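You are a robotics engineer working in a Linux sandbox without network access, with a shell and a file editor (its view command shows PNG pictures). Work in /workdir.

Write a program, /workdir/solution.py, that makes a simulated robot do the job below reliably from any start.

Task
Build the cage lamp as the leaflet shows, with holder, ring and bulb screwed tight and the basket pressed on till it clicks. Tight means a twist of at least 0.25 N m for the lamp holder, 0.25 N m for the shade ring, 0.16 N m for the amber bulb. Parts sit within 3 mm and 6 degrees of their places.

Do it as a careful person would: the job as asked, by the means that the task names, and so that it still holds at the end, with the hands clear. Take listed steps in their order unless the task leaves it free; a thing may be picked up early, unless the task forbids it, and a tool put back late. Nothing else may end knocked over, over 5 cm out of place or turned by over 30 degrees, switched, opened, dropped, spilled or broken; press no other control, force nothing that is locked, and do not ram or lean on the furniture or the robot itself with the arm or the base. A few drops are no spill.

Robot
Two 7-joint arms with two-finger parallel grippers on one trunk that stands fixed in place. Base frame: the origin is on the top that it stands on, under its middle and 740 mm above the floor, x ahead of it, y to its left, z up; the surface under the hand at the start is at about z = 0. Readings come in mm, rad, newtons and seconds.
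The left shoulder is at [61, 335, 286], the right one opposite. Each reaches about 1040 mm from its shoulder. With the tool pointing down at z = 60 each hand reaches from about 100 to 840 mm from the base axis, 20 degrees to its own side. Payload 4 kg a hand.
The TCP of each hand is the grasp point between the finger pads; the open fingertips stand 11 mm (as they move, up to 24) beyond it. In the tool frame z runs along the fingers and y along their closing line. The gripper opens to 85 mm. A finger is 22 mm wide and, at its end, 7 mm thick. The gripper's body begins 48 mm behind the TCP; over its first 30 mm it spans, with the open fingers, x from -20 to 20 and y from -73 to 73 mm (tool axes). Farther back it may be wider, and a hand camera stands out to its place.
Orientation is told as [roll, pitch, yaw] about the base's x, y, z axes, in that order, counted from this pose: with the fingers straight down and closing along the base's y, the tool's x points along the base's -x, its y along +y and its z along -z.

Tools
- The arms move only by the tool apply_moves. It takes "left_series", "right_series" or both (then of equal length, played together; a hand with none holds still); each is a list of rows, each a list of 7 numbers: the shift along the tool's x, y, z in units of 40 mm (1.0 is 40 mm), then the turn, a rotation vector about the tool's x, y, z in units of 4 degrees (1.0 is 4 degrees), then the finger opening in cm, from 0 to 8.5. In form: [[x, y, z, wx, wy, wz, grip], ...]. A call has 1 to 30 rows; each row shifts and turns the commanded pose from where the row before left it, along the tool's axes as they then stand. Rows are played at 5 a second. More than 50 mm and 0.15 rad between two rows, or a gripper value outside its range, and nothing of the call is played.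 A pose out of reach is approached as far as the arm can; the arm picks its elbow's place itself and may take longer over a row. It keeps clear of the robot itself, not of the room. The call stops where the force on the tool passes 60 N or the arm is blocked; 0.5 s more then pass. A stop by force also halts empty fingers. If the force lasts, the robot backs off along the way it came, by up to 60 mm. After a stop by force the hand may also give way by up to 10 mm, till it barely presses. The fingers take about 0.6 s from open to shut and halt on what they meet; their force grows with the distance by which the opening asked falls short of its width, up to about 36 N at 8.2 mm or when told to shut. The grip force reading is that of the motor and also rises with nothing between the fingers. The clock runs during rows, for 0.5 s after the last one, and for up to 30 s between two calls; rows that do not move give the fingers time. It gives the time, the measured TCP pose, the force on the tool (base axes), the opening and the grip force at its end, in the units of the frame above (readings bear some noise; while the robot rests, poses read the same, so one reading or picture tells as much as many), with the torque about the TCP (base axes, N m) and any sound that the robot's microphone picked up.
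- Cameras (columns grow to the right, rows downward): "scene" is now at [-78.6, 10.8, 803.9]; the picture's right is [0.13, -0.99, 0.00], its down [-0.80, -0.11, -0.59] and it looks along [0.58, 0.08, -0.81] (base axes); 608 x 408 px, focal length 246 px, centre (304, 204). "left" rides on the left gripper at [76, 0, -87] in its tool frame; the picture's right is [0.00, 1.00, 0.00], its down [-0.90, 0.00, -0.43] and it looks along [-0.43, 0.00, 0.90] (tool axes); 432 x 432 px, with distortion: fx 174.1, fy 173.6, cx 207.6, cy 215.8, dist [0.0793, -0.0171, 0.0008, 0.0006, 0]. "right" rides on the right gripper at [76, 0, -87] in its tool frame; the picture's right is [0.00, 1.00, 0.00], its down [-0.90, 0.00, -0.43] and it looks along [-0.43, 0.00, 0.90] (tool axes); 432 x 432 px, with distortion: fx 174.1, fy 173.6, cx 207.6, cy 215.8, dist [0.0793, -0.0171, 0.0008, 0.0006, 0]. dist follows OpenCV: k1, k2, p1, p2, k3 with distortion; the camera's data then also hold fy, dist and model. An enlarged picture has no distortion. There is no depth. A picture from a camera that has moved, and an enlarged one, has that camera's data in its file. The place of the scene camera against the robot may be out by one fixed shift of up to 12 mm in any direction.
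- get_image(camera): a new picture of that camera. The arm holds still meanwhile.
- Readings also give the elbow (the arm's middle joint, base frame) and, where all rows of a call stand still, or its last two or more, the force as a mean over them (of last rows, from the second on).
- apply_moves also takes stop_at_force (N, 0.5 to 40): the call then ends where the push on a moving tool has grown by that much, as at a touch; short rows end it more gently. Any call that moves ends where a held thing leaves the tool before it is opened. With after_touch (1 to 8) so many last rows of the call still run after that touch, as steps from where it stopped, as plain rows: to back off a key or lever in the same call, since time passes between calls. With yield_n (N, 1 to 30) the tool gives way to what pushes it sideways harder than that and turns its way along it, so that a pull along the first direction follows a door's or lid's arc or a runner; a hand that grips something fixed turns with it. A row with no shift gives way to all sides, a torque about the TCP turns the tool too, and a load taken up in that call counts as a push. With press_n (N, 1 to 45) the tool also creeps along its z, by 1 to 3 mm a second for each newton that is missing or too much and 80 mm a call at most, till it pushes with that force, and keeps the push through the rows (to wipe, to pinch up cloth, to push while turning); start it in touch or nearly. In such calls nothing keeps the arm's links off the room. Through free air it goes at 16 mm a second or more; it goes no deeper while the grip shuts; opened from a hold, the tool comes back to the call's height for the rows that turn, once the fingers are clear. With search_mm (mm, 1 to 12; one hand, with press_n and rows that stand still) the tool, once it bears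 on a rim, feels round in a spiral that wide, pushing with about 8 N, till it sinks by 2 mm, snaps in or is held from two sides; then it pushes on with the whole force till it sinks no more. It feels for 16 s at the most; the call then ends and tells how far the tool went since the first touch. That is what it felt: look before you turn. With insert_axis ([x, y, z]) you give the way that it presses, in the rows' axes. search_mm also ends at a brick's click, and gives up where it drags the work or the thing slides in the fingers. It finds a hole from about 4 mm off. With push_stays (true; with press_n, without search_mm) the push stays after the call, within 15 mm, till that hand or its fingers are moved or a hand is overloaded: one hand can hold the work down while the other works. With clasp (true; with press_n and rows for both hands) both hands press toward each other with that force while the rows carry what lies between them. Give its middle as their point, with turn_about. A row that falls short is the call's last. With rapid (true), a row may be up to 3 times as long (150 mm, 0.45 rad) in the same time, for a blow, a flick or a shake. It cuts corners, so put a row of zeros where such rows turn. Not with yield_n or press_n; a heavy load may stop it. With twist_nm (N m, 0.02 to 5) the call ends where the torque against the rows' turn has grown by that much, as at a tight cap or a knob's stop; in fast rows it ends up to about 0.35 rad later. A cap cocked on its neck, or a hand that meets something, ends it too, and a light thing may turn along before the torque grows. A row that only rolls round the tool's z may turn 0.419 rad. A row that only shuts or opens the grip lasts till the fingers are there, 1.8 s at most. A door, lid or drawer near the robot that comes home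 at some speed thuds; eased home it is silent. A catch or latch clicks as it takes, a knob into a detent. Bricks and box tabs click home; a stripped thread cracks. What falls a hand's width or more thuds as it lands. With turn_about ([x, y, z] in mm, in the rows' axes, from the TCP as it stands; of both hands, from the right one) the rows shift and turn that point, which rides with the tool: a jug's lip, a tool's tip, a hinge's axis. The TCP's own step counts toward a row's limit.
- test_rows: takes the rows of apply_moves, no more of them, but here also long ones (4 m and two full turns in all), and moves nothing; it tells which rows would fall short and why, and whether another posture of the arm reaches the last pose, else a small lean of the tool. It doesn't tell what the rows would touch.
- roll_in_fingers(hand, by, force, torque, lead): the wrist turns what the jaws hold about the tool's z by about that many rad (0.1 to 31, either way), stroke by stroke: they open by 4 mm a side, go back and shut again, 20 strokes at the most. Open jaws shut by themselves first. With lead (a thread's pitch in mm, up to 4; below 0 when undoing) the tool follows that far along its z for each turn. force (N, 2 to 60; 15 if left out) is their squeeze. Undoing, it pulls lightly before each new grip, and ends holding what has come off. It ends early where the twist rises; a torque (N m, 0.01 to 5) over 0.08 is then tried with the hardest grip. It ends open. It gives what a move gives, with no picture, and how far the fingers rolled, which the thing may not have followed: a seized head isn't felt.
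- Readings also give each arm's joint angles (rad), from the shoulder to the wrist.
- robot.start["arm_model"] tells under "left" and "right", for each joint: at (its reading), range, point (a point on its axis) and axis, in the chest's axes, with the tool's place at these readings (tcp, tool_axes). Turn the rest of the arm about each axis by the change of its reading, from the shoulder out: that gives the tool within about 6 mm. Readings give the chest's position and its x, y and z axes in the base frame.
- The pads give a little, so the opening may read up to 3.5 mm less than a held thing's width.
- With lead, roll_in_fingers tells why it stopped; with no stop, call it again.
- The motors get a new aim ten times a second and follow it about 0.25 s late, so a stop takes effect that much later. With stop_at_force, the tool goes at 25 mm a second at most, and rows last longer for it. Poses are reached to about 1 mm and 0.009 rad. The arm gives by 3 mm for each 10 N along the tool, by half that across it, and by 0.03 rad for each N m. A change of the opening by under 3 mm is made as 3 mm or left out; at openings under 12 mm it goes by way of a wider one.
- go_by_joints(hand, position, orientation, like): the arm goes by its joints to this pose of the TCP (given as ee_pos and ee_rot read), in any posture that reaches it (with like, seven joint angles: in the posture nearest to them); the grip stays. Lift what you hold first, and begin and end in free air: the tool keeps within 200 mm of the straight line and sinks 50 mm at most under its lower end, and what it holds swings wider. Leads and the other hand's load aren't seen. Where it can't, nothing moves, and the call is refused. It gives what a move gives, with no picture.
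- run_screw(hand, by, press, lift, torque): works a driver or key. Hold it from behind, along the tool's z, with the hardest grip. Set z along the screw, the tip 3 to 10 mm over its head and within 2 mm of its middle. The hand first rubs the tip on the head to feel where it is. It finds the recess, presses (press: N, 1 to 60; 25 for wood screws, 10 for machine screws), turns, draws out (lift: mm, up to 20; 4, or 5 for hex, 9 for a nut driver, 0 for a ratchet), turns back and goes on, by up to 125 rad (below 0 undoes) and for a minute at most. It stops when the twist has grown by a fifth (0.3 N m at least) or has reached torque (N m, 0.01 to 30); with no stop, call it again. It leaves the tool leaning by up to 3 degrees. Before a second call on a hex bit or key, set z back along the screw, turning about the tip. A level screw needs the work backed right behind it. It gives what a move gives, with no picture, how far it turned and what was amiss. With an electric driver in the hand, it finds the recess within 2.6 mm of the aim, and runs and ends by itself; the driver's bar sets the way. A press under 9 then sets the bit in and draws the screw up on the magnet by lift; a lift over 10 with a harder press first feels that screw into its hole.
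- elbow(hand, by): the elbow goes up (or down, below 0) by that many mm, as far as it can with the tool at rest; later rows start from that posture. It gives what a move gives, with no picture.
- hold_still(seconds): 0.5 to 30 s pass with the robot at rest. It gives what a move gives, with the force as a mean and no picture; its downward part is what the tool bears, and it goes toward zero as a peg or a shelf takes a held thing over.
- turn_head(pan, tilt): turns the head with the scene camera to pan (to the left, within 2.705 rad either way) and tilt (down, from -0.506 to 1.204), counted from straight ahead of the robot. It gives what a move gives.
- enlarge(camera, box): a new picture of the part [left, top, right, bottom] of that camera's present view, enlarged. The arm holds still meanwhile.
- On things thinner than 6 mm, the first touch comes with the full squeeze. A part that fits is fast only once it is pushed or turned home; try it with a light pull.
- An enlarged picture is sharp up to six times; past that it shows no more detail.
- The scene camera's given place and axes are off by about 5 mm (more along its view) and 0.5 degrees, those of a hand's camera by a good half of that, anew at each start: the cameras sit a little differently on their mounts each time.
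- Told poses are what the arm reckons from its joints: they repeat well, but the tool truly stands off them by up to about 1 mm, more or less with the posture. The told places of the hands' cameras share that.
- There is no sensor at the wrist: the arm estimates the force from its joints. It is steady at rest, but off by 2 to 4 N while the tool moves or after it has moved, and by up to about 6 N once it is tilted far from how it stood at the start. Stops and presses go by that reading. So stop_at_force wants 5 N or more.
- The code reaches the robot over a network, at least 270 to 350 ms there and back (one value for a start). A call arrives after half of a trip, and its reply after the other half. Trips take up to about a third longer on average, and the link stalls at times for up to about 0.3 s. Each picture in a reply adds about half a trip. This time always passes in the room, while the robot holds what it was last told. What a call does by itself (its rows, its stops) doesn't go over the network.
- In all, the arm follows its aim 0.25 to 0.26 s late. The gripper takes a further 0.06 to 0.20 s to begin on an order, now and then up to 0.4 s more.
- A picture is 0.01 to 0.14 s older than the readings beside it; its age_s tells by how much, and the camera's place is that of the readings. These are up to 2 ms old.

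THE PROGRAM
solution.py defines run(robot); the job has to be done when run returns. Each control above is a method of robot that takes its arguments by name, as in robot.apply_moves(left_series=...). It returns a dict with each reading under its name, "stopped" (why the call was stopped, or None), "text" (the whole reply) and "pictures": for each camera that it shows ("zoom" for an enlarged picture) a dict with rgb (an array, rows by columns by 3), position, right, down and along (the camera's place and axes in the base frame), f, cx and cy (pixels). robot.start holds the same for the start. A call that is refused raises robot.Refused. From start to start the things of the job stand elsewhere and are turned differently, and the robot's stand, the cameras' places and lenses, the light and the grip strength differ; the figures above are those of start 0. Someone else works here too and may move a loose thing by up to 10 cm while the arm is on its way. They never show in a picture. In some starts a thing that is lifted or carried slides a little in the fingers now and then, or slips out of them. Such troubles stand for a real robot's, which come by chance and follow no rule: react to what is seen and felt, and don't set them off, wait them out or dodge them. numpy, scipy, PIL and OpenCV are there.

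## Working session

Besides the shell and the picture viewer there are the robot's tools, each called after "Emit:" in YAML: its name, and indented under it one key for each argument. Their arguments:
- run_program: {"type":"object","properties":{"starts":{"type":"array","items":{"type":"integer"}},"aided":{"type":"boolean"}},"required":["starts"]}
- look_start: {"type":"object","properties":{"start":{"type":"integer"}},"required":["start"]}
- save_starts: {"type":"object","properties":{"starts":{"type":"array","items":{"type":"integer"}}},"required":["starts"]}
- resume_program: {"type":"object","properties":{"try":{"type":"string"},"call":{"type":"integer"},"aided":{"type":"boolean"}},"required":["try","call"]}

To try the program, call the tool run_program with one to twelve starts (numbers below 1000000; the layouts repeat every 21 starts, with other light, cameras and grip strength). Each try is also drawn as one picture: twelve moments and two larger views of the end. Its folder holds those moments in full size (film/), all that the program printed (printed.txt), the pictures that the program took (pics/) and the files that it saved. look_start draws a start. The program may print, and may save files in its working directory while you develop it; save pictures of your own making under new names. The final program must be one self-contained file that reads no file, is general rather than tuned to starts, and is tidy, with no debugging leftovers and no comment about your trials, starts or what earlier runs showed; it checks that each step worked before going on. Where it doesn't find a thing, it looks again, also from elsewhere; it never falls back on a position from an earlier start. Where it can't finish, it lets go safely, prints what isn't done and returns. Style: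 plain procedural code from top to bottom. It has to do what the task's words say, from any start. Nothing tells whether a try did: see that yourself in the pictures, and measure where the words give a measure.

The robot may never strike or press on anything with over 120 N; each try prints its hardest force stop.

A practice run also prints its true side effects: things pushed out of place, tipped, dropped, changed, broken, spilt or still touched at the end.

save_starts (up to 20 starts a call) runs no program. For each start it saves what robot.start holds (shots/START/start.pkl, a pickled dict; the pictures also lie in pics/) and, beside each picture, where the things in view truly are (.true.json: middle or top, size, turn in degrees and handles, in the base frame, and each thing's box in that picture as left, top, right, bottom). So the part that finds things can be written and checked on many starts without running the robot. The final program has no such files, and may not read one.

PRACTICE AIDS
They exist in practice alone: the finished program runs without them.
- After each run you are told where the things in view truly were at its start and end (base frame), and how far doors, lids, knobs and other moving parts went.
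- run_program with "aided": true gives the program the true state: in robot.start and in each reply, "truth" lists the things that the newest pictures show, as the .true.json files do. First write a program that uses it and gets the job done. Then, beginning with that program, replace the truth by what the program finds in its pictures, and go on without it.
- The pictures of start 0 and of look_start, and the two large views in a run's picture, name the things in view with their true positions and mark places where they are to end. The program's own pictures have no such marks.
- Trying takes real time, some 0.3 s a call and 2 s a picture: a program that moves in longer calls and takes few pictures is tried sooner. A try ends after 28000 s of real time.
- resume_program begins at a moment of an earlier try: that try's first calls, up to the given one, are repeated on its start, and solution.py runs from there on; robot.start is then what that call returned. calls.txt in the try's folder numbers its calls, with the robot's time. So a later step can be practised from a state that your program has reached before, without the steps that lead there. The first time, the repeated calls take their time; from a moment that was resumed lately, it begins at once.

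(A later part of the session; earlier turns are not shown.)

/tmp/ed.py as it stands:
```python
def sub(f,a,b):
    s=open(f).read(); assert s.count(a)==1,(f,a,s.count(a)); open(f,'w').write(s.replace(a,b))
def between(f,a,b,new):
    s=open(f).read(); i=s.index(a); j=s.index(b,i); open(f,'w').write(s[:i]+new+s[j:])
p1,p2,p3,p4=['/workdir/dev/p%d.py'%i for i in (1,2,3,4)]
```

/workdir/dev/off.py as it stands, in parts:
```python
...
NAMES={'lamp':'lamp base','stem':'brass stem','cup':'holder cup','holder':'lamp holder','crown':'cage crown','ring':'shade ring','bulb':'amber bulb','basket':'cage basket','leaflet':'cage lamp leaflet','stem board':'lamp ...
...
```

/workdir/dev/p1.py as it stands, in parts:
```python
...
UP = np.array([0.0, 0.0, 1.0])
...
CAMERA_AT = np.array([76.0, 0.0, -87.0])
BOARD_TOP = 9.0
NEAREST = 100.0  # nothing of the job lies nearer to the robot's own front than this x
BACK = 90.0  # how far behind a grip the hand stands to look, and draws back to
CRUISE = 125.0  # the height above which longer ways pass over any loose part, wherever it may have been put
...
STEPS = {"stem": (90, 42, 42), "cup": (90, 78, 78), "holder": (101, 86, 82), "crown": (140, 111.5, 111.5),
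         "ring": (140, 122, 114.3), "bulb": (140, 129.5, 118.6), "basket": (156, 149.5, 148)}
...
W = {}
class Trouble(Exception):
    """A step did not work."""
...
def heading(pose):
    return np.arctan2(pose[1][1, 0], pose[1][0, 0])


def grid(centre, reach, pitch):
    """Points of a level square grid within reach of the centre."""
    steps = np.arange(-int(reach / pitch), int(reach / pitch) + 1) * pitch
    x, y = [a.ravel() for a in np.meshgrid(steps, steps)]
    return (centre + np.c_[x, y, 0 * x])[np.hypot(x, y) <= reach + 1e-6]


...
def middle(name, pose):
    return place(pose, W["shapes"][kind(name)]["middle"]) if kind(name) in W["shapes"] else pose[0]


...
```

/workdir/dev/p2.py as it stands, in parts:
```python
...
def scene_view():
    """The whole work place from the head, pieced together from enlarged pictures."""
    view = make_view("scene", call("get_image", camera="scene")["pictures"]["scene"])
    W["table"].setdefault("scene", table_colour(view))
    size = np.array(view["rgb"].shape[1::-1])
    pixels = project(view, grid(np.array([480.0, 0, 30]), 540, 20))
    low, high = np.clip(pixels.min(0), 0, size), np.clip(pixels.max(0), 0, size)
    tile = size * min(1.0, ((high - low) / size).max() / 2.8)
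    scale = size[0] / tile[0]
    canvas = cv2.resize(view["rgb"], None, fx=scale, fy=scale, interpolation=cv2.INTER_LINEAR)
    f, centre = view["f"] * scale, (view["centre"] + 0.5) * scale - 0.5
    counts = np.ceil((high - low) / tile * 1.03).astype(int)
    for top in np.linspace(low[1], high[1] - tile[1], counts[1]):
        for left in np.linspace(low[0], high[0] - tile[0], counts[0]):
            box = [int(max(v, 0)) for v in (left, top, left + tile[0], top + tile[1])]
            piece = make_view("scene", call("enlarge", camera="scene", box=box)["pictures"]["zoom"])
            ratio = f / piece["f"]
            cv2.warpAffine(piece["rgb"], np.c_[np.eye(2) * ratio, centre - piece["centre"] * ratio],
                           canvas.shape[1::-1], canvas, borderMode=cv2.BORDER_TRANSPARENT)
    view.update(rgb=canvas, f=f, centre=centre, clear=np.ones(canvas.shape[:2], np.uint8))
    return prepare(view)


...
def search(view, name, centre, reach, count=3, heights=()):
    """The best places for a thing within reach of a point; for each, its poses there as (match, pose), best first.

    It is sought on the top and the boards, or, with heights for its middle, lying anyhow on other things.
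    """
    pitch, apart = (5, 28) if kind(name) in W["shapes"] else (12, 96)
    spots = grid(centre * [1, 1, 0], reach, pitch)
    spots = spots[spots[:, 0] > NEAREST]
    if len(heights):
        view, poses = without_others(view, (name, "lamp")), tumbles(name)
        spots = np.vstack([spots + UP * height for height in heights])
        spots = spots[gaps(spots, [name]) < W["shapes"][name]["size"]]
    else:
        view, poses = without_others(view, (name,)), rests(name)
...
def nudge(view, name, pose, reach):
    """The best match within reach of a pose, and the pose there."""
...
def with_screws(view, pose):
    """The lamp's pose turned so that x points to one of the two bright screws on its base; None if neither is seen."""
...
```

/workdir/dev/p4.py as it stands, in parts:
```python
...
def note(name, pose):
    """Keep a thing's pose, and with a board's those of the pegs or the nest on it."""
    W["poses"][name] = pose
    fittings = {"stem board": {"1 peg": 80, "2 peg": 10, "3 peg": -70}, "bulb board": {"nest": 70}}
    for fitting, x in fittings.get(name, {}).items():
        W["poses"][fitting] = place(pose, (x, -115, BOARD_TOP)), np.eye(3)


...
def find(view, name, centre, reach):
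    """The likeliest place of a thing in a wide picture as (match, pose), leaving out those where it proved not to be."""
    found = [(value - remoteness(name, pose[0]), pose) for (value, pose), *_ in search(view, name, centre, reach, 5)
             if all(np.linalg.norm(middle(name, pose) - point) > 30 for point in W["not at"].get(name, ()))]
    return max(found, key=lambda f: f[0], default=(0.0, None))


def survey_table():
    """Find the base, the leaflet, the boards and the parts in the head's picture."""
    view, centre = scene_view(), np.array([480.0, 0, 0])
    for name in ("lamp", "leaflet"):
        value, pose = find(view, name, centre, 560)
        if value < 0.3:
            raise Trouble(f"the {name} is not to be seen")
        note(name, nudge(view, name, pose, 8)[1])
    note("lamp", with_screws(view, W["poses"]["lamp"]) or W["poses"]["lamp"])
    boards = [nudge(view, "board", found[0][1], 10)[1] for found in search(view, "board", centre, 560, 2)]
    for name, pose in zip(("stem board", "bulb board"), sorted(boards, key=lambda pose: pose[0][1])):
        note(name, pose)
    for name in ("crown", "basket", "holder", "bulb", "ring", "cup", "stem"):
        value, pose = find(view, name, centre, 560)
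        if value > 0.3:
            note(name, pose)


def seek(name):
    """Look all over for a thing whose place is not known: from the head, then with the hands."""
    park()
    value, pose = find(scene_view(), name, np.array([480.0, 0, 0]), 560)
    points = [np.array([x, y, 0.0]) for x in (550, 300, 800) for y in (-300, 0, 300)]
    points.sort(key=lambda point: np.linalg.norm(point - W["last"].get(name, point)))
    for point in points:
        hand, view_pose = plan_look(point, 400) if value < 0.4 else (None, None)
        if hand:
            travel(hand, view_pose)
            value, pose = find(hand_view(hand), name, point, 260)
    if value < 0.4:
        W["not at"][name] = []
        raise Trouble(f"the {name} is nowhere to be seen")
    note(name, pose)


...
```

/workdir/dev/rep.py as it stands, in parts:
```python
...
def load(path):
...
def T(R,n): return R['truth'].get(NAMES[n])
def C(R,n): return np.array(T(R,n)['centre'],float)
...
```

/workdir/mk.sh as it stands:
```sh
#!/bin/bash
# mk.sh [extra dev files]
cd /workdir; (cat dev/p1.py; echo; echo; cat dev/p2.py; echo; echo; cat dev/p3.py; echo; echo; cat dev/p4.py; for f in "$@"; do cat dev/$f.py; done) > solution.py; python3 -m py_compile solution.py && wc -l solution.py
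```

```bash
cd /workdir && export OMP_NUM_THREADS=1 OPENBLAS_NUM_THREADS=1 && python3 - <<'EOF'
exec(open('/tmp/ed.py').read())
sub(p2,'else (12, 96)','else (12, 36)')
between(p4,'def survey_table','    for name in ("crown", "basket", "holder"','''def find_large(view, name):
    """The places of the base, the leaflet or the boards in the head's picture, best first."""
    found = [nudge(view, name, poses[0][1], 10) for poses in search(view, name, MIDDLE, 560, 12)]
    found = [pose for value, pose in sorted(found, key=lambda f: -f[0]) if value > 0.3]
    if not found:
        raise Trouble(f"the {name} is not to be seen")
    return found


def survey_table():
    """Find the base, the leaflet, the boards and the parts in the head's picture."""
    view = scene_view()
    lamp = find_large(view, "lamp")[0]
    note("lamp", with_screws(view, lamp) or lamp)
    note("leaflet", find_large(view, "leaflet")[0])
    first, *others = find_large(view, "board")
    boards = [first] + [pose for pose in others if np.linalg.norm(pose[0] - first[0]) > 240][:1]
    for name, pose in zip(("stem board", "bulb board"), sorted(boards, key=lambda pose: pose[0][1])):
        note(name, pose)
''')
sub(p4,'''        value, pose = find(view, name, centre, 560)
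        if value > 0.3:''','''        value, pose = find(view, name, MIDDLE, 560)
        if value > 0.3:''')
sub(p4,'find(scene_view(), name, np.array([480.0, 0, 0]), 560)','find(scene_view(), name, MIDDLE, 560)')
sub(p2,'grid(np.array([480.0, 0, 30]), 540, 20)','grid(MIDDLE + 30 * UP, 540, 20)')
sub(p1,'BOARD_TOP = 9.0\n','BOARD_TOP = 9.0\nMIDDLE = np.array([480.0, 0.0, 0.0])  # of the part of the top that the arms reach\n')
EOF
ls -d runs/*/R001_survey_table.pkl | wc -l; ls runs/*/R001_survey_table.pkl | cut -d/ -f2 | tr '\n' ' '; ls shots | tr '\n' ' '
cat > /tmp/sv.py <<'EOF'
exec(open('/workdir/dev/rep.py').read())
for p in sorted(glob.glob('/workdir/runs/%s/R001_survey_table.pkl'%sys.argv[2]))[int(sys.argv[1])::2]:
    R=load(p); t0=time.time(); survey_table()
    out=[]
    for n,pose in W['poses'].items():
        if n in NAMES and NAMES[n] in R['truth']:
            t=T(R,n); d=np.linalg.norm((middle(n,pose)-C(R,n))[:2])
            out.append('%s:%.0f'%(n,d)+(' h%.0f'%((np.degrees(heading(pose))-t['yaw']+90)%180-90) if n not in STEPS else ''))
    print(p.split('/')[3],' '.join(out),[n for n in NAMES if n not in W['poses']],'%.0fs'%(time.time()-t0),flush=True)
EOF
(python3 /tmp/sv.py 0 '0[12][57]_*' > /tmp/o1.txt 2>&1 & python3 /tmp/sv.py 1 '0[12][57]_*' > /tmp/o2.txt 2>&1; wait); cat /tmp/o1.txt /tmp/o2.txt
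```

```text
21
016_start0 017_start0 017_start1 017_start12 017_start4 022_start0 022_start1 022_start12 022_start4 025_start128 025_start131 025_start132 025_start133 025_start135 025_start136 025_start137 025_start139 025_start142 025_start143 025_start145 025_start146 0 1 10 11 12 13 14 15 16 17 18 19 2 20 21 22 3 4 42 5 6 7 8 9 017_start0 lamp:6 h-1 leaflet:8 h0 stem board:11 h-0 bulb board:9 h-0 crown:5 basket:11 holder:3 bulb:15 ring:8 cup:7 stem:4 [] 15s
017_start12 lamp:1 h1 leaflet:1 h1 stem board:4 h0 crown:3 basket:5 holder:6 bulb:3 ring:3 cup:6 stem:3 [] 13s
025_start128 lamp:6 h-0 leaflet:4 h-1 stem board:6 h-1 bulb board:4 h0 crown:3 basket:6 holder:9 bulb:4 ring:9 cup:8 stem:0 [] 14s
025_start132 lamp:11 h0 leaflet:12 h0 stem board:12 h-0 bulb board:16 h0 crown:17 basket:16 holder:22 bulb:21 ring:9 cup:18 stem:9 [] 14s
025_start135 lamp:7 h-1 leaflet:9 h-0 stem board:6 h-2 crown:2 basket:14 holder:13 bulb:7 ring:12 cup:12 stem:5 [] 14s
025_start137 lamp:14 h0 leaflet:14 h-0 stem board:15 h0 bulb board:15 h0 crown:22 basket:16 holder:27 bulb:17 ring:19 cup:20 stem:23 [] 14s
025_start142 lamp:9 h-2 leaflet:6 h1 stem board:11 h0 bulb board:5 h1 crown:2 basket:4 holder:4 bulb:8 ring:6 cup:5 stem:6 [] 14s
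025_start145 lamp:13 h-0 leaflet:10 h-0 stem board:17 h0 bulb board:9 h0 crown:13 basket:5 holder:12 bulb:6 ring:16 cup:12 stem:12 [] 14s
017_start1 lamp:7 h-0 leaflet:5 h-0 stem board:9 h-0 bulb board:6 h-0 crown:5 basket:8 holder:9 bulb:7 ring:8 cup:7 stem:5 [] 15s
017_start4 lamp:3 h-0 leaflet:7 h-0 stem board:6 h0 bulb board:3 h0 crown:11 basket:3 holder:18 bulb:3 ring:4 cup:3 stem:3 [] 12s
025_start131 lamp:7 h-0 leaflet:9 h0 stem board:4 h1 crown:4 basket:16 holder:9 bulb:15 ring:9 cup:10 stem:7 [] 14s
025_start133 lamp:9 h1 leaflet:11 h0 stem board:11 h1 crown:4 basket:7 holder:3 bulb:10 ring:13 cup:2 stem:11 [] 14s
025_start136 lamp:13 h-0 leaflet:12 h0 stem board:14 h0 crown:10 basket:10 holder:10 bulb:11 ring:11 cup:9 stem:12 [] 14s
025_start139 lamp:8 h1 leaflet:12 h1 stem board:4 h0 bulb board:14 h1 crown:4 basket:8 holder:17 bulb:17 ring:8 cup:10 stem:8 [] 14s
025_start143 lamp:11 h-1 leaflet:12 h0 stem board:18 h0 bulb board:7 h0 crown:9 basket:5 holder:9 bulb:12 ring:5 cup:22 stem:26 [] 14s
025_start146 lamp:6 h0 leaflet:12 h0 stem board:6 h0 crown:5 basket:15 holder:2 bulb:5 ring:11 cup:5 stem:6 [] 14s
```

```bash
cd /workdir && ./mk.sh tail && rm -rf /tmp/dev_027 && cp -r dev /tmp/dev_027
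```

```text
1740 solution.py
```

Emit:
run_program:
  starts: [148,149,150,155,157,161,162,163,164,165,166,167]
  aided: true

```text
start 148: the program ran to its end; ended at 901 s after 477 calls; force stops 0; side effects: none; picture: runs/027_start148/film.png
truly, at the start (base frame, mm): lamp base middle [538.0, 14.0, 45.0], turned -20.0 degrees; brass stem middle [515.0, -123.0, 27.0], turned -49.0 degrees; holder cup middle [601.0, -215.0, 21.0], turned 105.0 degrees; cage crown middle [440.0, -265.0, 30.0], turned -163.0 degrees; lamp holder middle [575.0, -391.0, 27.0], turned 159.0 degrees; shade ring middle [569.0, 209.0, 16.0], turned -103.0 degrees; amber bulb middle [596.0, 344.0, 29.0], turned -165.0 degrees; cage basket middle [431.0, 319.0, 61.0], turned 89.0 degrees; lamp stem board middle [510.0, -230.0, 11.0], turned 90.0 degrees; lamp bulb board middle [486.0, 318.0, 14.0], turned 89.0 degrees; cage lamp leaflet middle [190.0, 3.0, 133.0], turned 91.0 degrees
truly, at the end (base frame, mm): lamp base middle [539.0, 13.0, 45.0], turned -20.0 degrees; brass stem middle [540.0, 14.0, 60.0], turned -56.0 degrees; holder cup middle [540.0, 14.0, 89.0], turned 118.0 degrees; cage crown middle [540.0, 13.0, 133.0], turned -141.0 degrees; lamp holder middle [539.0, 13.0, 111.0], turned -171.0 degrees; shade ring middle [539.0, 13.0, 121.0], turned -123.0 degrees; amber bulb middle [539.0, 13.0, 168.0], turned 65.0 degrees; cage basket middle [540.0, 13.0, 200.0], turned 39.0 degrees
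The lamp is built.

start 149: the program ran to its end; ended at 966 s after 515 calls; force stops 0; side effects: none; picture: runs/027_start149/film.png
truly, at the start (base frame, mm): lamp base middle [473.0, 7.0, 45.0], turned 76.0 degrees; brass stem middle [597.0, -123.0, 27.0], turned 58.0 degrees; holder cup middle [625.0, -220.0, 21.0], turned 90.0 degrees; cage crown middle [461.0, -329.0, 30.0], turned -1.0 degrees; lamp holder middle [652.0, -411.0, 27.0], turned 158.0 degrees; shade ring middle [664.0, 376.0, 12.0], turned 171.0 degrees; amber bulb middle [608.0, 289.0, 32.0], turned -6.0 degrees; cage basket middle [423.0, 381.0, 60.0], turned 167.0 degrees; lamp stem board middle [510.0, -230.0, 11.0], turned 90.0 degrees; lamp bulb board middle [491.0, 281.0, 14.0], turned 82.0 degrees; cage lamp leaflet middle [197.0, 16.0, 133.0], turned 88.0 degrees
truly, at the end (base frame, mm): lamp base middle [474.0, 8.0, 45.0], turned 76.0 degrees; brass stem middle [475.0, 7.0, 60.0], turned 80.0 degrees; holder cup middle [474.0, 8.0, 89.0], turned 134.0 degrees; cage crown middle [475.0, 8.0, 133.0], turned 75.0 degrees; lamp holder middle [474.0, 8.0, 111.0], turned -95.0 degrees; shade ring middle [474.0, 8.0, 121.0], turned 78.0 degrees; amber bulb middle [474.0, 8.0, 168.0], turned 77.0 degrees; cage basket middle [475.0, 8.0, 200.0], turned 135.0 degrees
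Trying again, as the fingers did not get around the stem.
Trying again, as the basket slipped out of the fingers.
The lamp is built.

start 150: the program ran to its end; ended at 934 s after 475 calls; force stops 0; side effects: none; picture: runs/027_start150/film.png
truly, at the start (base frame, mm): lamp base middle [537.0, 13.0, 45.0], turned -152.0 degrees; brass stem middle [608.0, -155.0, 27.0], turned -150.0 degrees; holder cup middle [602.0, -242.0, 21.0], turned 45.0 degrees; cage crown middle [443.0, -263.0, 30.0], turned 94.0 degrees; lamp holder middle [617.0, -321.0, 38.0], turned 94.0 degrees; shade ring middle [640.0, 277.0, 16.0], turned 5.0 degrees; amber bulb middle [516.0, 207.0, 32.0], turned 138.0 degrees; cage basket middle [449.0, 375.0, 61.0], turned 69.0 degrees; lamp stem board middle [497.0, -259.0, 11.0], turned 94.0 degrees; cage lamp leaflet middle [191.0, 0.0, 133.0], turned 94.0 degrees; lamp bulb board middle [517.0, 292.0, 14.0], turned 95.0 degrees
truly, at the end (base frame, mm): lamp base middle [538.0, 13.0, 45.0], turned -154.0 degrees; brass stem middle [537.0, 13.0, 60.0], turned -139.0 degrees; holder cup middle [537.0, 13.0, 89.0], turned 84.0 degrees; cage crown middle [537.0, 14.0, 133.0], turned 144.0 degrees; lamp holder middle [538.0, 13.0, 111.0], turned 88.0 degrees; shade ring middle [538.0, 13.0, 121.0], turned -63.0 degrees; amber bulb middle [538.0, 13.0, 168.0], turned 17.0 degrees; cage basket middle [537.0, 14.0, 200.0], turned 84.0 degrees
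Trying again, as the holder slipped out of the fingers.
The lamp is built.

start 155: the program ran to its end; ended at 885 s after 473 calls; force stops 0; side effects: none; picture: runs/027_start155/film.png
truly, at the start (base frame, mm): lamp base middle [473.0, 24.0, 45.0], turned 90.0 degrees; brass stem middle [674.0, -185.0, 27.0], turned -41.0 degrees; holder cup middle [630.0, -252.0, 21.0], turned -78.0 degrees; cage crown middle [467.0, -284.0, 30.0], turned -8.0 degrees; lamp holder middle [644.0, -332.0, 38.0], turned -95.0 degrees; shade ring middle [659.0, 230.0, 16.0], turned 46.0 degrees; amber bulb middle [623.0, 326.0, 32.0], turned 145.0 degrees; cage basket middle [446.0, 258.0, 61.0], turned 85.0 degrees; lamp stem board middle [506.0, -273.0, 11.0], turned 81.0 degrees; lamp bulb board middle [500.0, 303.0, 14.0], turned 95.0 degrees; cage lamp leaflet middle [190.0, -9.0, 133.0], turned 88.0 degrees
truly, at the end (base frame, mm): lamp base middle [473.0, 24.0, 45.0], turned 89.0 degrees; brass stem middle [474.0, 24.0, 60.0], turned -27.0 degrees; holder cup middle [473.0, 24.0, 89.0], turned -67.0 degrees; cage crown middle [474.0, 24.0, 133.0], turned 29.0 degrees; lamp holder middle [473.0, 24.0, 111.0], turned -108.0 degrees; shade ring middle [473.0, 24.0, 121.0], turned -13.0 degrees; amber bulb middle [473.0, 24.0, 168.0], turned -77.0 degrees; cage basket middle [474.0, 24.0, 200.0], turned 29.0 degrees
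The lamp is built.

start 157: the program ran to its end; ended at 932 s after 478 calls; force stops 0; side effects: none; picture: runs/027_start157/film.png
truly, at the start (base frame, mm): lamp base middle [439.0, 36.0, 45.0], turned -120.0 degrees; brass stem middle [475.0, -223.0, 27.0], turned -48.0 degrees; holder cup middle [425.0, -185.0, 21.0], turned 101.0 degrees; cage crown middle [273.0, -139.0, 30.0], turned 46.0 degrees; lamp holder middle [342.0, -343.0, 38.0], turned -168.0 degrees; shade ring middle [707.0, 63.0, 16.0], turned -99.0 degrees; amber bulb middle [896.0, 197.0, 32.0], turned 94.0 degrees; cage basket middle [669.0, 244.0, 61.0], turned 50.0 degrees; cage lamp leaflet middle [295.0, 234.0, 133.0], turned 49.0 degrees; lamp stem board middle [313.0, -177.0, 11.0], turned 46.0 degrees; lamp bulb board middle [711.0, 209.0, 14.0], turned 50.0 degrees
truly, at the end (base frame, mm): lamp base middle [439.0, 36.0, 45.0], turned -120.0 degrees; brass stem middle [440.0, 37.0, 60.0], turned -35.0 degrees; holder cup middle [439.0, 37.0, 89.0], turned 96.0 degrees; cage crown middle [438.0, 37.0, 133.0], turned 0.0 degrees; lamp holder middle [439.0, 36.0, 111.0], turned -100.0 degrees; shade ring middle [439.0, 36.0, 121.0], turned -166.0 degrees; amber bulb middle [439.0, 36.0, 168.0], turned 92.0 degrees; cage basket middle [438.0, 37.0, 200.0], turned 1.0 degrees; cage lamp leaflet middle [295.0, 234.0, 133.0], turned 49.0 degrees
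Trying again, as the holder slipped out of the fingers.
The lamp is built.

start 161: the program ran to its end; ended at 893 s after 474 calls; force stops 0; side effects: none; picture: runs/027_start161/film.png
truly, at the start (base frame, mm): lamp base middle [529.0, 29.0, 45.0], turned 85.0 degrees; brass stem middle [633.0, -201.0, 27.0], turned -154.0 degrees; holder cup middle [413.0, -128.0, 18.0], turned -125.0 degrees; cage crown middle [473.0, -310.0, 30.0], turned -34.0 degrees; lamp holder middle [667.0, -296.0, 38.0], turned -65.0 degrees; shade ring middle [619.0, 186.0, 16.0], turned 156.0 degrees; amber bulb middle [673.0, 278.0, 32.0], turned 58.0 degrees; cage basket middle [491.0, 380.0, 61.0], turned -167.0 degrees; lamp stem board middle [516.0, -245.0, 11.0], turned 97.0 degrees; cage lamp leaflet middle [200.0, 59.0, 133.0], turned 93.0 degrees; lamp bulb board middle [527.0, 308.0, 14.0], turned 85.0 degrees
truly, at the end (base frame, mm): lamp base middle [529.0, 29.0, 45.0], turned 84.0 degrees; brass stem middle [529.0, 29.0, 60.0], turned -116.0 degrees; holder cup middle [529.0, 29.0, 89.0], turned -79.0 degrees; cage crown middle [528.0, 30.0, 133.0], turned -39.0 degrees; lamp holder middle [529.0, 29.0, 111.0], turned -68.0 degrees; shade ring middle [529.0, 29.0, 121.0], turned 136.0 degrees; amber bulb middle [529.0, 29.0, 168.0], turned 122.0 degrees; cage basket middle [528.0, 30.0, 200.0], turned 141.0 degrees
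The lamp is built.

start 162: the program ran to its end; ended at 1040 s after 495 calls; force stops 0; side effects: cl bulb on the floor; picture: runs/027_start162/film.png
truly, at the start (base frame, mm): lamp base middle [506.0, -57.0, 45.0], turned -10.0 degrees; brass stem middle [629.0, -276.0, 27.0], turned -96.0 degrees; holder cup middle [426.0, -203.0, 19.0], turned -125.0 degrees; cage crown middle [441.0, -407.0, 30.0], turned -156.0 degrees; lamp holder middle [612.0, -445.0, 38.0], turned -23.0 degrees; shade ring middle [490.0, 135.0, 16.0], turned 73.0 degrees; amber bulb middle [678.0, 212.0, 32.0], turned -19.0 degrees; cage basket middle [490.0, 314.0, 61.0], turned 1.0 degrees; lamp stem board middle [510.0, -328.0, 11.0], turned 90.0 degrees; lamp bulb board middle [520.0, 202.0, 14.0], turned 88.0 degrees; cage lamp leaflet middle [188.0, -21.0, 133.0], turned 88.0 degrees
truly, at the end (base frame, mm): lamp base middle [508.0, -56.0, 45.0], turned -10.0 degrees; brass stem middle [508.0, -57.0, 60.0], turned -78.0 degrees; holder cup middle [508.0, -57.0, 89.0], turned -176.0 degrees; cage crown middle [508.0, -55.0, 133.0], turned -131.0 degrees; lamp holder middle [508.0, -56.0, 111.0], turned -28.0 degrees; shade ring middle [508.0, -56.0, 121.0], turned 67.0 degrees; amber bulb middle [-1084.0, -1744.0, -719.0], turned 149.0 degrees; cage basket middle [490.0, 314.0, 61.0], turned 1.0 degrees; cage lamp leaflet middle [188.0, -21.0, 133.0], turned 88.0 degrees; lamp stem board middle [510.0, -328.0, 11.0], turned 90.0 degrees
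Trying again, as the cup slipped out of the fingers.
Trying again, as the bulb is nowhere to be seen.
too many seeks

start 163: the program ran to its end; ended at 1066 s after 543 calls; force stops 0; side effects: none; picture: runs/027_start163/film.png
truly, at the start (base frame, mm): lamp base middle [491.0, -9.0, 45.0], turned 34.0 degrees; brass stem middle [701.0, -26.0, 27.0], turned 31.0 degrees; holder cup middle [731.0, -122.0, 21.0], turned -150.0 degrees; cage crown middle [651.0, -237.0, 30.0], turned 141.0 degrees; lamp holder middle [921.0, -156.0, 27.0], turned 58.0 degrees; shade ring middle [466.0, 186.0, 16.0], turned 130.0 degrees; amber bulb middle [435.0, 267.0, 32.0], turned -71.0 degrees; cage basket middle [239.0, 263.0, 61.0], turned -37.0 degrees; cage lamp leaflet middle [279.0, -225.0, 133.0], turned 129.0 degrees; lamp bulb board middle [325.0, 185.0, 14.0], turned 131.0 degrees; lamp stem board middle [686.0, -194.0, 11.0], turned 141.0 degrees
truly, at the end (base frame, mm): lamp base middle [491.0, -8.0, 45.0], turned 33.0 degrees; brass stem middle [491.0, -7.0, 60.0], turned 78.0 degrees; holder cup middle [491.0, -7.0, 89.0], turned -89.0 degrees; cage crown middle [490.0, -7.0, 133.0], turned 150.0 degrees; lamp holder middle [491.0, -8.0, 111.0], turned -35.0 degrees; shade ring middle [491.0, -8.0, 121.0], turned 118.0 degrees; amber bulb middle [491.0, -8.0, 168.0], turned 88.0 degrees; cage basket middle [490.0, -7.0, 200.0], turned -91.0 degrees; pipe bender lever middle [118.0, -839.0, 379.0], turned to -0.0 degrees (shut 0.0, open 80.0); cage lamp leaflet middle [279.0, -225.0, 133.0], turned 129.0 degrees
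truly, parts that move: pipe bender lever turns from 0 (shut) to 80 (open) degrees: -0 at the start, -0 to -0 on the way, -0 at the end
The lamp is built.

start 164: the program ran to its end; ended at 983 s after 511 calls; force stops 0; side effects: none; picture: runs/027_start164/film.png
truly, at the start (base frame, mm): lamp base middle [441.0, -34.0, 45.0], turned 147.0 degrees; brass stem middle [708.0, 20.0, 10.0], turned 151.0 degrees; holder cup middle [640.0, -66.0, 21.0], turned -117.0 degrees; cage crown middle [663.0, -234.0, 30.0], turned 150.0 degrees; lamp holder middle [862.0, -190.0, 29.0], turned 5.0 degrees; shade ring middle [373.0, 293.0, 16.0], turned 49.0 degrees; amber bulb middle [559.0, 135.0, 23.0], turned 123.0 degrees; cage basket middle [245.0, 164.0, 61.0], turned 138.0 degrees; cage lamp leaflet middle [282.0, -210.0, 133.0], turned 133.0 degrees; lamp stem board middle [690.0, -186.0, 11.0], turned 150.0 degrees; lamp bulb board middle [286.0, 234.0, 14.0], turned 130.0 degrees
truly, at the end (base frame, mm): lamp base middle [440.0, -33.0, 45.0], turned 147.0 degrees; brass stem middle [441.0, -33.0, 60.0], turned 115.0 degrees; holder cup middle [440.0, -33.0, 89.0], turned -123.0 degrees; cage crown middle [440.0, -32.0, 133.0], turned -156.0 degrees; lamp holder middle [440.0, -33.0, 111.0], turned -54.0 degrees; shade ring middle [440.0, -33.0, 121.0], turned -39.0 degrees; amber bulb middle [440.0, -33.0, 168.0], turned 50.0 degrees; cage basket middle [440.0, -32.0, 200.0], turned 144.0 degrees; pipe bender lever middle [82.0, -804.0, 379.0], turned to -0.0 degrees (shut 0.0, open 80.0); cage lamp leaflet middle [282.0, -210.0, 133.0], turned 133.0 degrees
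truly, parts that move: pipe bender lever turns from 0 (shut) to 80 (open) degrees: -0 at the start, -0 to -0 on the way, -0 at the end
The lamp is built.

start 165: the program ran to its end; ended at 956 s after 495 calls; force stops 0; side effects: none; picture: runs/027_start165/film.png
truly, at the start (base frame, mm): lamp base middle [508.0, -11.0, 45.0], turned 0.0 degrees; brass stem middle [653.0, -261.0, 27.0], turned -62.0 degrees; holder cup middle [614.0, -365.0, 21.0], turned 91.0 degrees; cage crown middle [473.0, -415.0, 30.0], turned 84.0 degrees; lamp holder middle [640.0, -460.0, 38.0], turned 140.0 degrees; shade ring middle [612.0, 124.0, 16.0], turned -140.0 degrees; amber bulb middle [528.0, 143.0, 32.0], turned 88.0 degrees; cage basket middle [460.0, 279.0, 61.0], turned -178.0 degrees; lamp stem board middle [500.0, -378.0, 11.0], turned 91.0 degrees; cage lamp leaflet middle [201.0, 38.0, 133.0], turned 84.0 degrees; lamp bulb board middle [523.0, 227.0, 14.0], turned 92.0 degrees
truly, at the end (base frame, mm): lamp base middle [508.0, -11.0, 45.0], turned -1.0 degrees; brass stem middle [508.0, -12.0, 60.0], turned -49.0 degrees; holder cup middle [508.0, -11.0, 89.0], turned 162.0 degrees; cage crown middle [508.0, -11.0, 133.0], turned 116.0 degrees; lamp holder middle [508.0, -11.0, 111.0], turned 133.0 degrees; shade ring middle [508.0, -11.0, 121.0], turned -171.0 degrees; amber bulb middle [508.0, -11.0, 168.0], turned -64.0 degrees; cage basket middle [508.0, -11.0, 200.0], turned 116.0 degrees
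Trying again, as the cup slipped out of the fingers.
The lamp is built.

start 166: the program ran to its end; ended at 1113 s after 568 calls; force stops 0; side effects: none; picture: runs/027_start166/film.png
truly, at the start (base frame, mm): lamp base middle [529.0, -73.0, 45.0], turned 69.0 degrees; brass stem middle [654.0, -269.0, 27.0], turned 141.0 degrees; holder cup middle [649.0, -334.0, 21.0], turned 86.0 degrees; cage crown middle [453.0, -455.0, 30.0], turned -171.0 degrees; lamp holder middle [639.0, -198.0, 27.0], turned 140.0 degrees; shade ring middle [677.0, 140.0, 13.0], turned -111.0 degrees; amber bulb middle [614.0, 300.0, 32.0], turned -133.0 degrees; cage basket middle [437.0, 293.0, 61.0], turned -1.0 degrees; lamp bulb board middle [511.0, 202.0, 14.0], turned 85.0 degrees; lamp stem board middle [498.0, -357.0, 11.0], turned 88.0 degrees; cage lamp leaflet middle [189.0, 1.0, 133.0], turned 89.0 degrees
truly, at the end (base frame, mm): lamp base middle [530.0, -73.0, 45.0], turned 70.0 degrees; brass stem middle [531.0, -74.0, 60.0], turned 161.0 degrees; holder cup middle [530.0, -73.0, 89.0], turned 86.0 degrees; cage crown middle [530.0, -73.0, 133.0], turned -116.0 degrees; lamp holder middle [530.0, -73.0, 111.0], turned 149.0 degrees; shade ring middle [530.0, -73.0, 121.0], turned -116.0 degrees; amber bulb middle [530.0, -73.0, 168.0], turned -111.0 degrees; cage basket middle [530.0, -73.0, 200.0], turned 6.0 degrees
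Trying again, as the cup slipped out of the fingers.
The lamp is built.

start 167: the program ran to its end; ended at 1050 s after 539 calls; force stops 0; side effects: none; picture: runs/027_start167/film.png
truly, at the start (base frame, mm): lamp base middle [398.0, 32.0, 45.0], turned 135.0 degrees; brass stem middle [378.0, -87.0, 19.0], turned 145.0 degrees; holder cup middle [357.0, -244.0, 21.0], turned 45.0 degrees; cage crown middle [188.0, -158.0, 30.0], turned -133.0 degrees; lamp holder middle [212.0, -380.0, 26.0], turned -43.0 degrees; shade ring middle [503.0, 167.0, 16.0], turned -71.0 degrees; amber bulb middle [619.0, 2.0, 23.0], turned -35.0 degrees; cage basket middle [658.0, 293.0, 61.0], turned 58.0 degrees; cage lamp leaflet middle [292.0, 283.0, 133.0], turned 50.0 degrees; lamp bulb board middle [634.0, 189.0, 14.0], turned 43.0 degrees; lamp stem board middle [269.0, -170.0, 11.0], turned 45.0 degrees
truly, at the end (base frame, mm): lamp base middle [398.0, 33.0, 45.0], turned 134.0 degrees; brass stem middle [399.0, 34.0, 60.0], turned 135.0 degrees; holder cup middle [399.0, 34.0, 89.0], turned 27.0 degrees; cage crown middle [398.0, 32.0, 133.0], turned -108.0 degrees; lamp holder middle [398.0, 33.0, 111.0], turned -115.0 degrees; shade ring middle [398.0, 33.0, 121.0], turned -122.0 degrees; amber bulb middle [398.0, 33.0, 168.0], turned -80.0 degrees; cage basket middle [398.0, 32.0, 200.0], turned 11.0 degrees; cage lamp leaflet middle [292.0, 283.0, 133.0], turned 50.0 degrees
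The lamp is built.
```

```bash
cd /workdir; grep -hE "= tighten" runs/027_*/log.txt | cut -c1-200; for s in 162; do grep -E "!!|heard|moved" runs/027_start$s/log.txt | cut -c1-200; done
```

```text
= tighten True turned 1475 call 218 Fz 10.1 -4 -4 -4 -6 -7 -5 -1 0 -3 -4 -5 1 -14 -14 -10 0 -9 12 15 2 17 1 -8 0 28 19 21 23 13 31 15 15 40 -6 14 42 31 60 75 76 79
= tighten True turned 1093 call 341 Fz 6.5 10 4 6 3 13 14 16 7 1 -4 1 -1 3 1 5 4 6 8 11 15 14 22 37 41 42 45 57 56
= tighten True turned 1086 call 438 Fz 8.4 -9 1 1 4 5 3 6 11 14 11 10 12 5 12 10 18 18 18 10 13 31 56 59 49
= tighten True turned 1473 call 251 Fz 13.7 -2 -2 7 6 -5 -3 6 6 8 -1 0 5 -6 8 4 -2 -13 -8 -4 9 10 15 13 17 -1 -18 -8 13 18 21 34 36 26 20 42 22 58 65 64 69
= tighten True turned 1093 call 371 Fz 11.0 7 12 3 9 6 16 11 8 8 10 16 14 17 15 14 17 15 8 7 6 19 20 26 33 37 55 56 63
= tighten True turned 1085 call 467 Fz 13.9 3 2 6 4 2 7 12 17 17 22 25 27 31 25 28 31 31 36 42 44 37 61 51
= tighten True turned 1469 call 214 Fz 11.1 -26 -25 -14 -13 -19 -13 -24 -18 -21 -3 -22 -4 -20 -1 -28 -5 10 -6 5 16 3 -1 1 -17 0 -15 -7 23 24 7 42 23 30 36 63 51 65 59
= tighten True turned 1097 call 340 Fz 11.4 13 12 15 12 29 21 19 6 16 32 18 25 10 6 11 7 8 9 10 14 18 18 38 24 28 41 29 42 41 81 84
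= tighten True turned 1085 call 440 Fz 11.8 3 15 16 14 12 14 14 15 24 24 19 31 34 39 39 47 41 36 33 21 29 84 98 108
= tighten True turned 1471 call 213 Fz 11.9 18 8 13 0 -12 -12 -6 0 -7 -14 -8 13 9 1 4 7 12 0 -6 -9 9 0 2 2 7 11 6 12 30 41 37 29 30 39 44 29 47 61 79
= tighten True turned 1093 call 333 Fz 12.1 -2 -10 -7 -7 -6 -3 -4 6 1 -7 -15 -23 -10 -14 -6 -9 -9 -12 -22 -5 -9 6 9 16 24 36 47 66
= tighten True turned 1086 call 435 Fz 10.9 -13 -4 -12 -19 -15 -26 -14 -1 3 14 14 4 -1 -2 6 0 -1 10 14 22 11 54 55 54
= tighten True turned 1463 call 214 Fz 11.9 1 -5 -9 -9 10 -10 0 3 15 -12 6 -15 10 9 7 15 29 20 -36 5 -7 22 -9 -10 -5 48 10 15 51 30 71 53 69 74
= tighten True turned 1094 call 335 Fz 10.6 7 1 1 16 -9 2 12 3 8 10 7 5 0 6 1 2 2 -2 10 3 3 11 2 16 22 26 39 55 51
= tighten True turned 1086 call 443 Fz 12.0 17 27 23 -2 0 4 20 26 25 11 14 9 30 14 16 42 32 11 13 27 35 75 59 59
= tighten True turned 1459 call 209 Fz 10.9 4 0 2 14 15 12 18 22 14 18 15 20 18 27 22 28 20 24 12 30 35 46 41 43 49 24 53 32 52 67 81 79
= tighten True turned 1106 call 340 Fz 5.7 11 7 -3 -4 -7 -9 -9 -1 4 -4 2 3 2 13 5 1 -2 5 6 3 7 20 19 24 21 25 26 10 19 0 15 22 36 39 39 50
= tighten True turned 1084 call 439 Fz 12.9 -2 11 6 6 -3 18 20 16 18 33 16 21 19 30 35 21 28 31 35 23 56 78 80
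= tighten True turned 1466 call 224 Fz 15.0 1 -1 3 1 -9 -15 -9 12 -7 1 -2 -14 2 1 -9 13 -12 -6 -17 7 -12 -32 -15 11 13 19 24 24 29 39 34 41 52 64 55 60
= tighten True turned 1089 call 345 Fz 13.7 -7 -6 0 -6 -7 -9 -8 1 5 3 3 1 4 0 7 -1 -3 2 7 -3 12 20 26 33 47 51
= tighten True turned 1470 call 280 Fz 13.3 -16 -14 -30 -11 -6 -8 -10 -3 0 -12 -19 -14 -22 -10 -29 6 -8 -20 -5 -20 -17 -4 -8 -14 -34 18 25 19 7 40 -2 -8 22 52 44 75 81 71
= tighten True turned 1092 call 405 Fz 13.6 0 -2 -3 6 8 5 10 5 5 5 6 9 6 9 10 7 18 14 17 18 22 20 30 35 29 28 49 56
= tighten True turned 1085 call 501 Fz 12.8 7 -14 -1 10 -13 6 -6 -7 14 5 24 14 5 22 26 16 16 31 31 23 7 60 77 82
= tighten True turned 1463 call 247 Fz 12.4 17 6 0 12 -2 3 11 14 6 17 -11 4 9 -4 5 6 4 18 34 16 19 7 23 27 29 27 46 44 57 52 58 62 57 52
= tighten True turned 1100 call 373 Fz 10.6 2 2 1 4 -7 6 -3 -2 6 7 13 4 8 -1 -5 5 17 20 12 13 15 19 12 14 15 18 19 14 29 43 45 52
= tighten True turned 1085 call 471 Fz 14.2 22 23 19 22 21 22 16 21 26 24 36 34 34 37 40 39 38 46 39 29 27 59 65 63
= tighten True turned 1468 call 226 Fz 11.5 5 -6 -14 -3 -9 -11 -11 0 -8 -7 0 2 -13 -11 3 3 -5 -3 -8 -4 1 9 -11 4 -2 9 -17 19 26 13 15 33 53 61 58 70 78
= tighten True turned 1095 call 353 Fz 8.4 -1 -2 -2 0 -7 0 0 0 -5 2 0 -3 -1 1 -6 1 -7 0 2 10 10 18 14 24 41 41 31 33 37
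= tighten True turned 1085 call 459 Fz 11.9 -5 -5 -1 -2 4 8 13 18 23 18 18 16 16 24 21 21 27 29 30 31 26 85 92 101
= tighten True turned 1477 call 252 Fz 9.8 15 3 -7 -8 -2 6 5 4 7 13 21 19 23 18 24 18 23 16 16 21 28 25 29 26 27 37 34 44 41 46 45 39 31 31 40 23 21 21 23 26 43 51
= tighten True turned 1095 call 401 Fz 12.1 11 16 19 14 24 22 19 11 11 16 20 26 18 13 16 22 18 25 36 31 38 30 41 48 49 45 43 51 50
= tighten True turned 1084 call 532 Fz 10.6 30 30 24 27 27 26 25 24 27 47 42 33 43 33 29 33 30 40 41 36 39 63 86
= tighten True turned 1458 call 228 Fz 13.6 -4 -4 9 12 -2 8 18 6 15 10 19 -5 9 16 -3 11 29 24 24 22 11 31 40 18 38 35 61 53 72 64 68
= tighten True turned 1094 call 350 Fz 12.7 22 23 15 26 36 15 10 16 7 8 8 21 11 21 27 8 10 4 6 21 12 15 16 23 34 42 52 56 60
= tighten False turned 583 call 458 Fz 5.3 11 24 10 14 8 32 13 26 7 12 20 8 -1 -1 7 -14 19 9 7 -1 20 0 14 -2 15 15 -2 24 8 -2 22 19 19 20 11 6 12 10 15 12 7 18 18 26 16 28 0 21 7 6 23 31 14 19
= tighten True turned 1085 call 504 Fz 14.8 12 5 10 9 22 15 32 29 39 31 23 30 23 30 27 38 37 37 36 52 29 35 76 71
~ heard thud
  83 t198 go_by r  [428.6, -196.5, 176.1] [-2.6, -18.9, -80.7] F [-0.6, 1.1, 2.1] Mz -0.03 w 0.0 31.7 [0.48, 0.47, -0.12, 1.77, 0.37, 1.12, 0.93] E [230.0, -248.0, 662.0] stopped (right hand): the hel
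!! put_on the cup slipped out of the fingers
~ moved amber bulb [678.0, 212.0, 32.0] -19.0 -> [681.0, 222.0, 32.0] 71.0 t 90
~ moved amber bulb [681.0, 222.0, 32.0] 71.0 -> [576.0, -229.0, -716.0] -177.0 t 88
~ heard thud, thud, thud
  266 t523 apply r 8 [490.6, 135.2, 52.2] [-0.2, 0.0, 179.8] F [-0.2, 2.1, -1.7] Mz 0.0 w 52.1 38.8  E [329.0, -93.0, 506.0]  {'heard': 'thud, thud, thud'}
~ moved amber bulb [576.0, -229.0, -716.0] -177.0 -> [-108.0, -876.0, -717.0] 41.0 t 90
~ moved amber bulb [-108.0, -876.0, -717.0] 41.0 -> [-254.0, -1004.0, -717.0] -139.0 t 90
~ moved amber bulb [-254.0, -1004.0, -717.0] -139.0 -> [-949.0, -1607.0, -717.0] 41.0 t 90
~ moved amber bulb [-949.0, -1607.0, -717.0] 41.0 -> [-1084.0, -1744.0, -719.0] 149.0 t 79
!! seek the bulb is nowhere to be seen
!! take the bulb is nowhere to be seen
```

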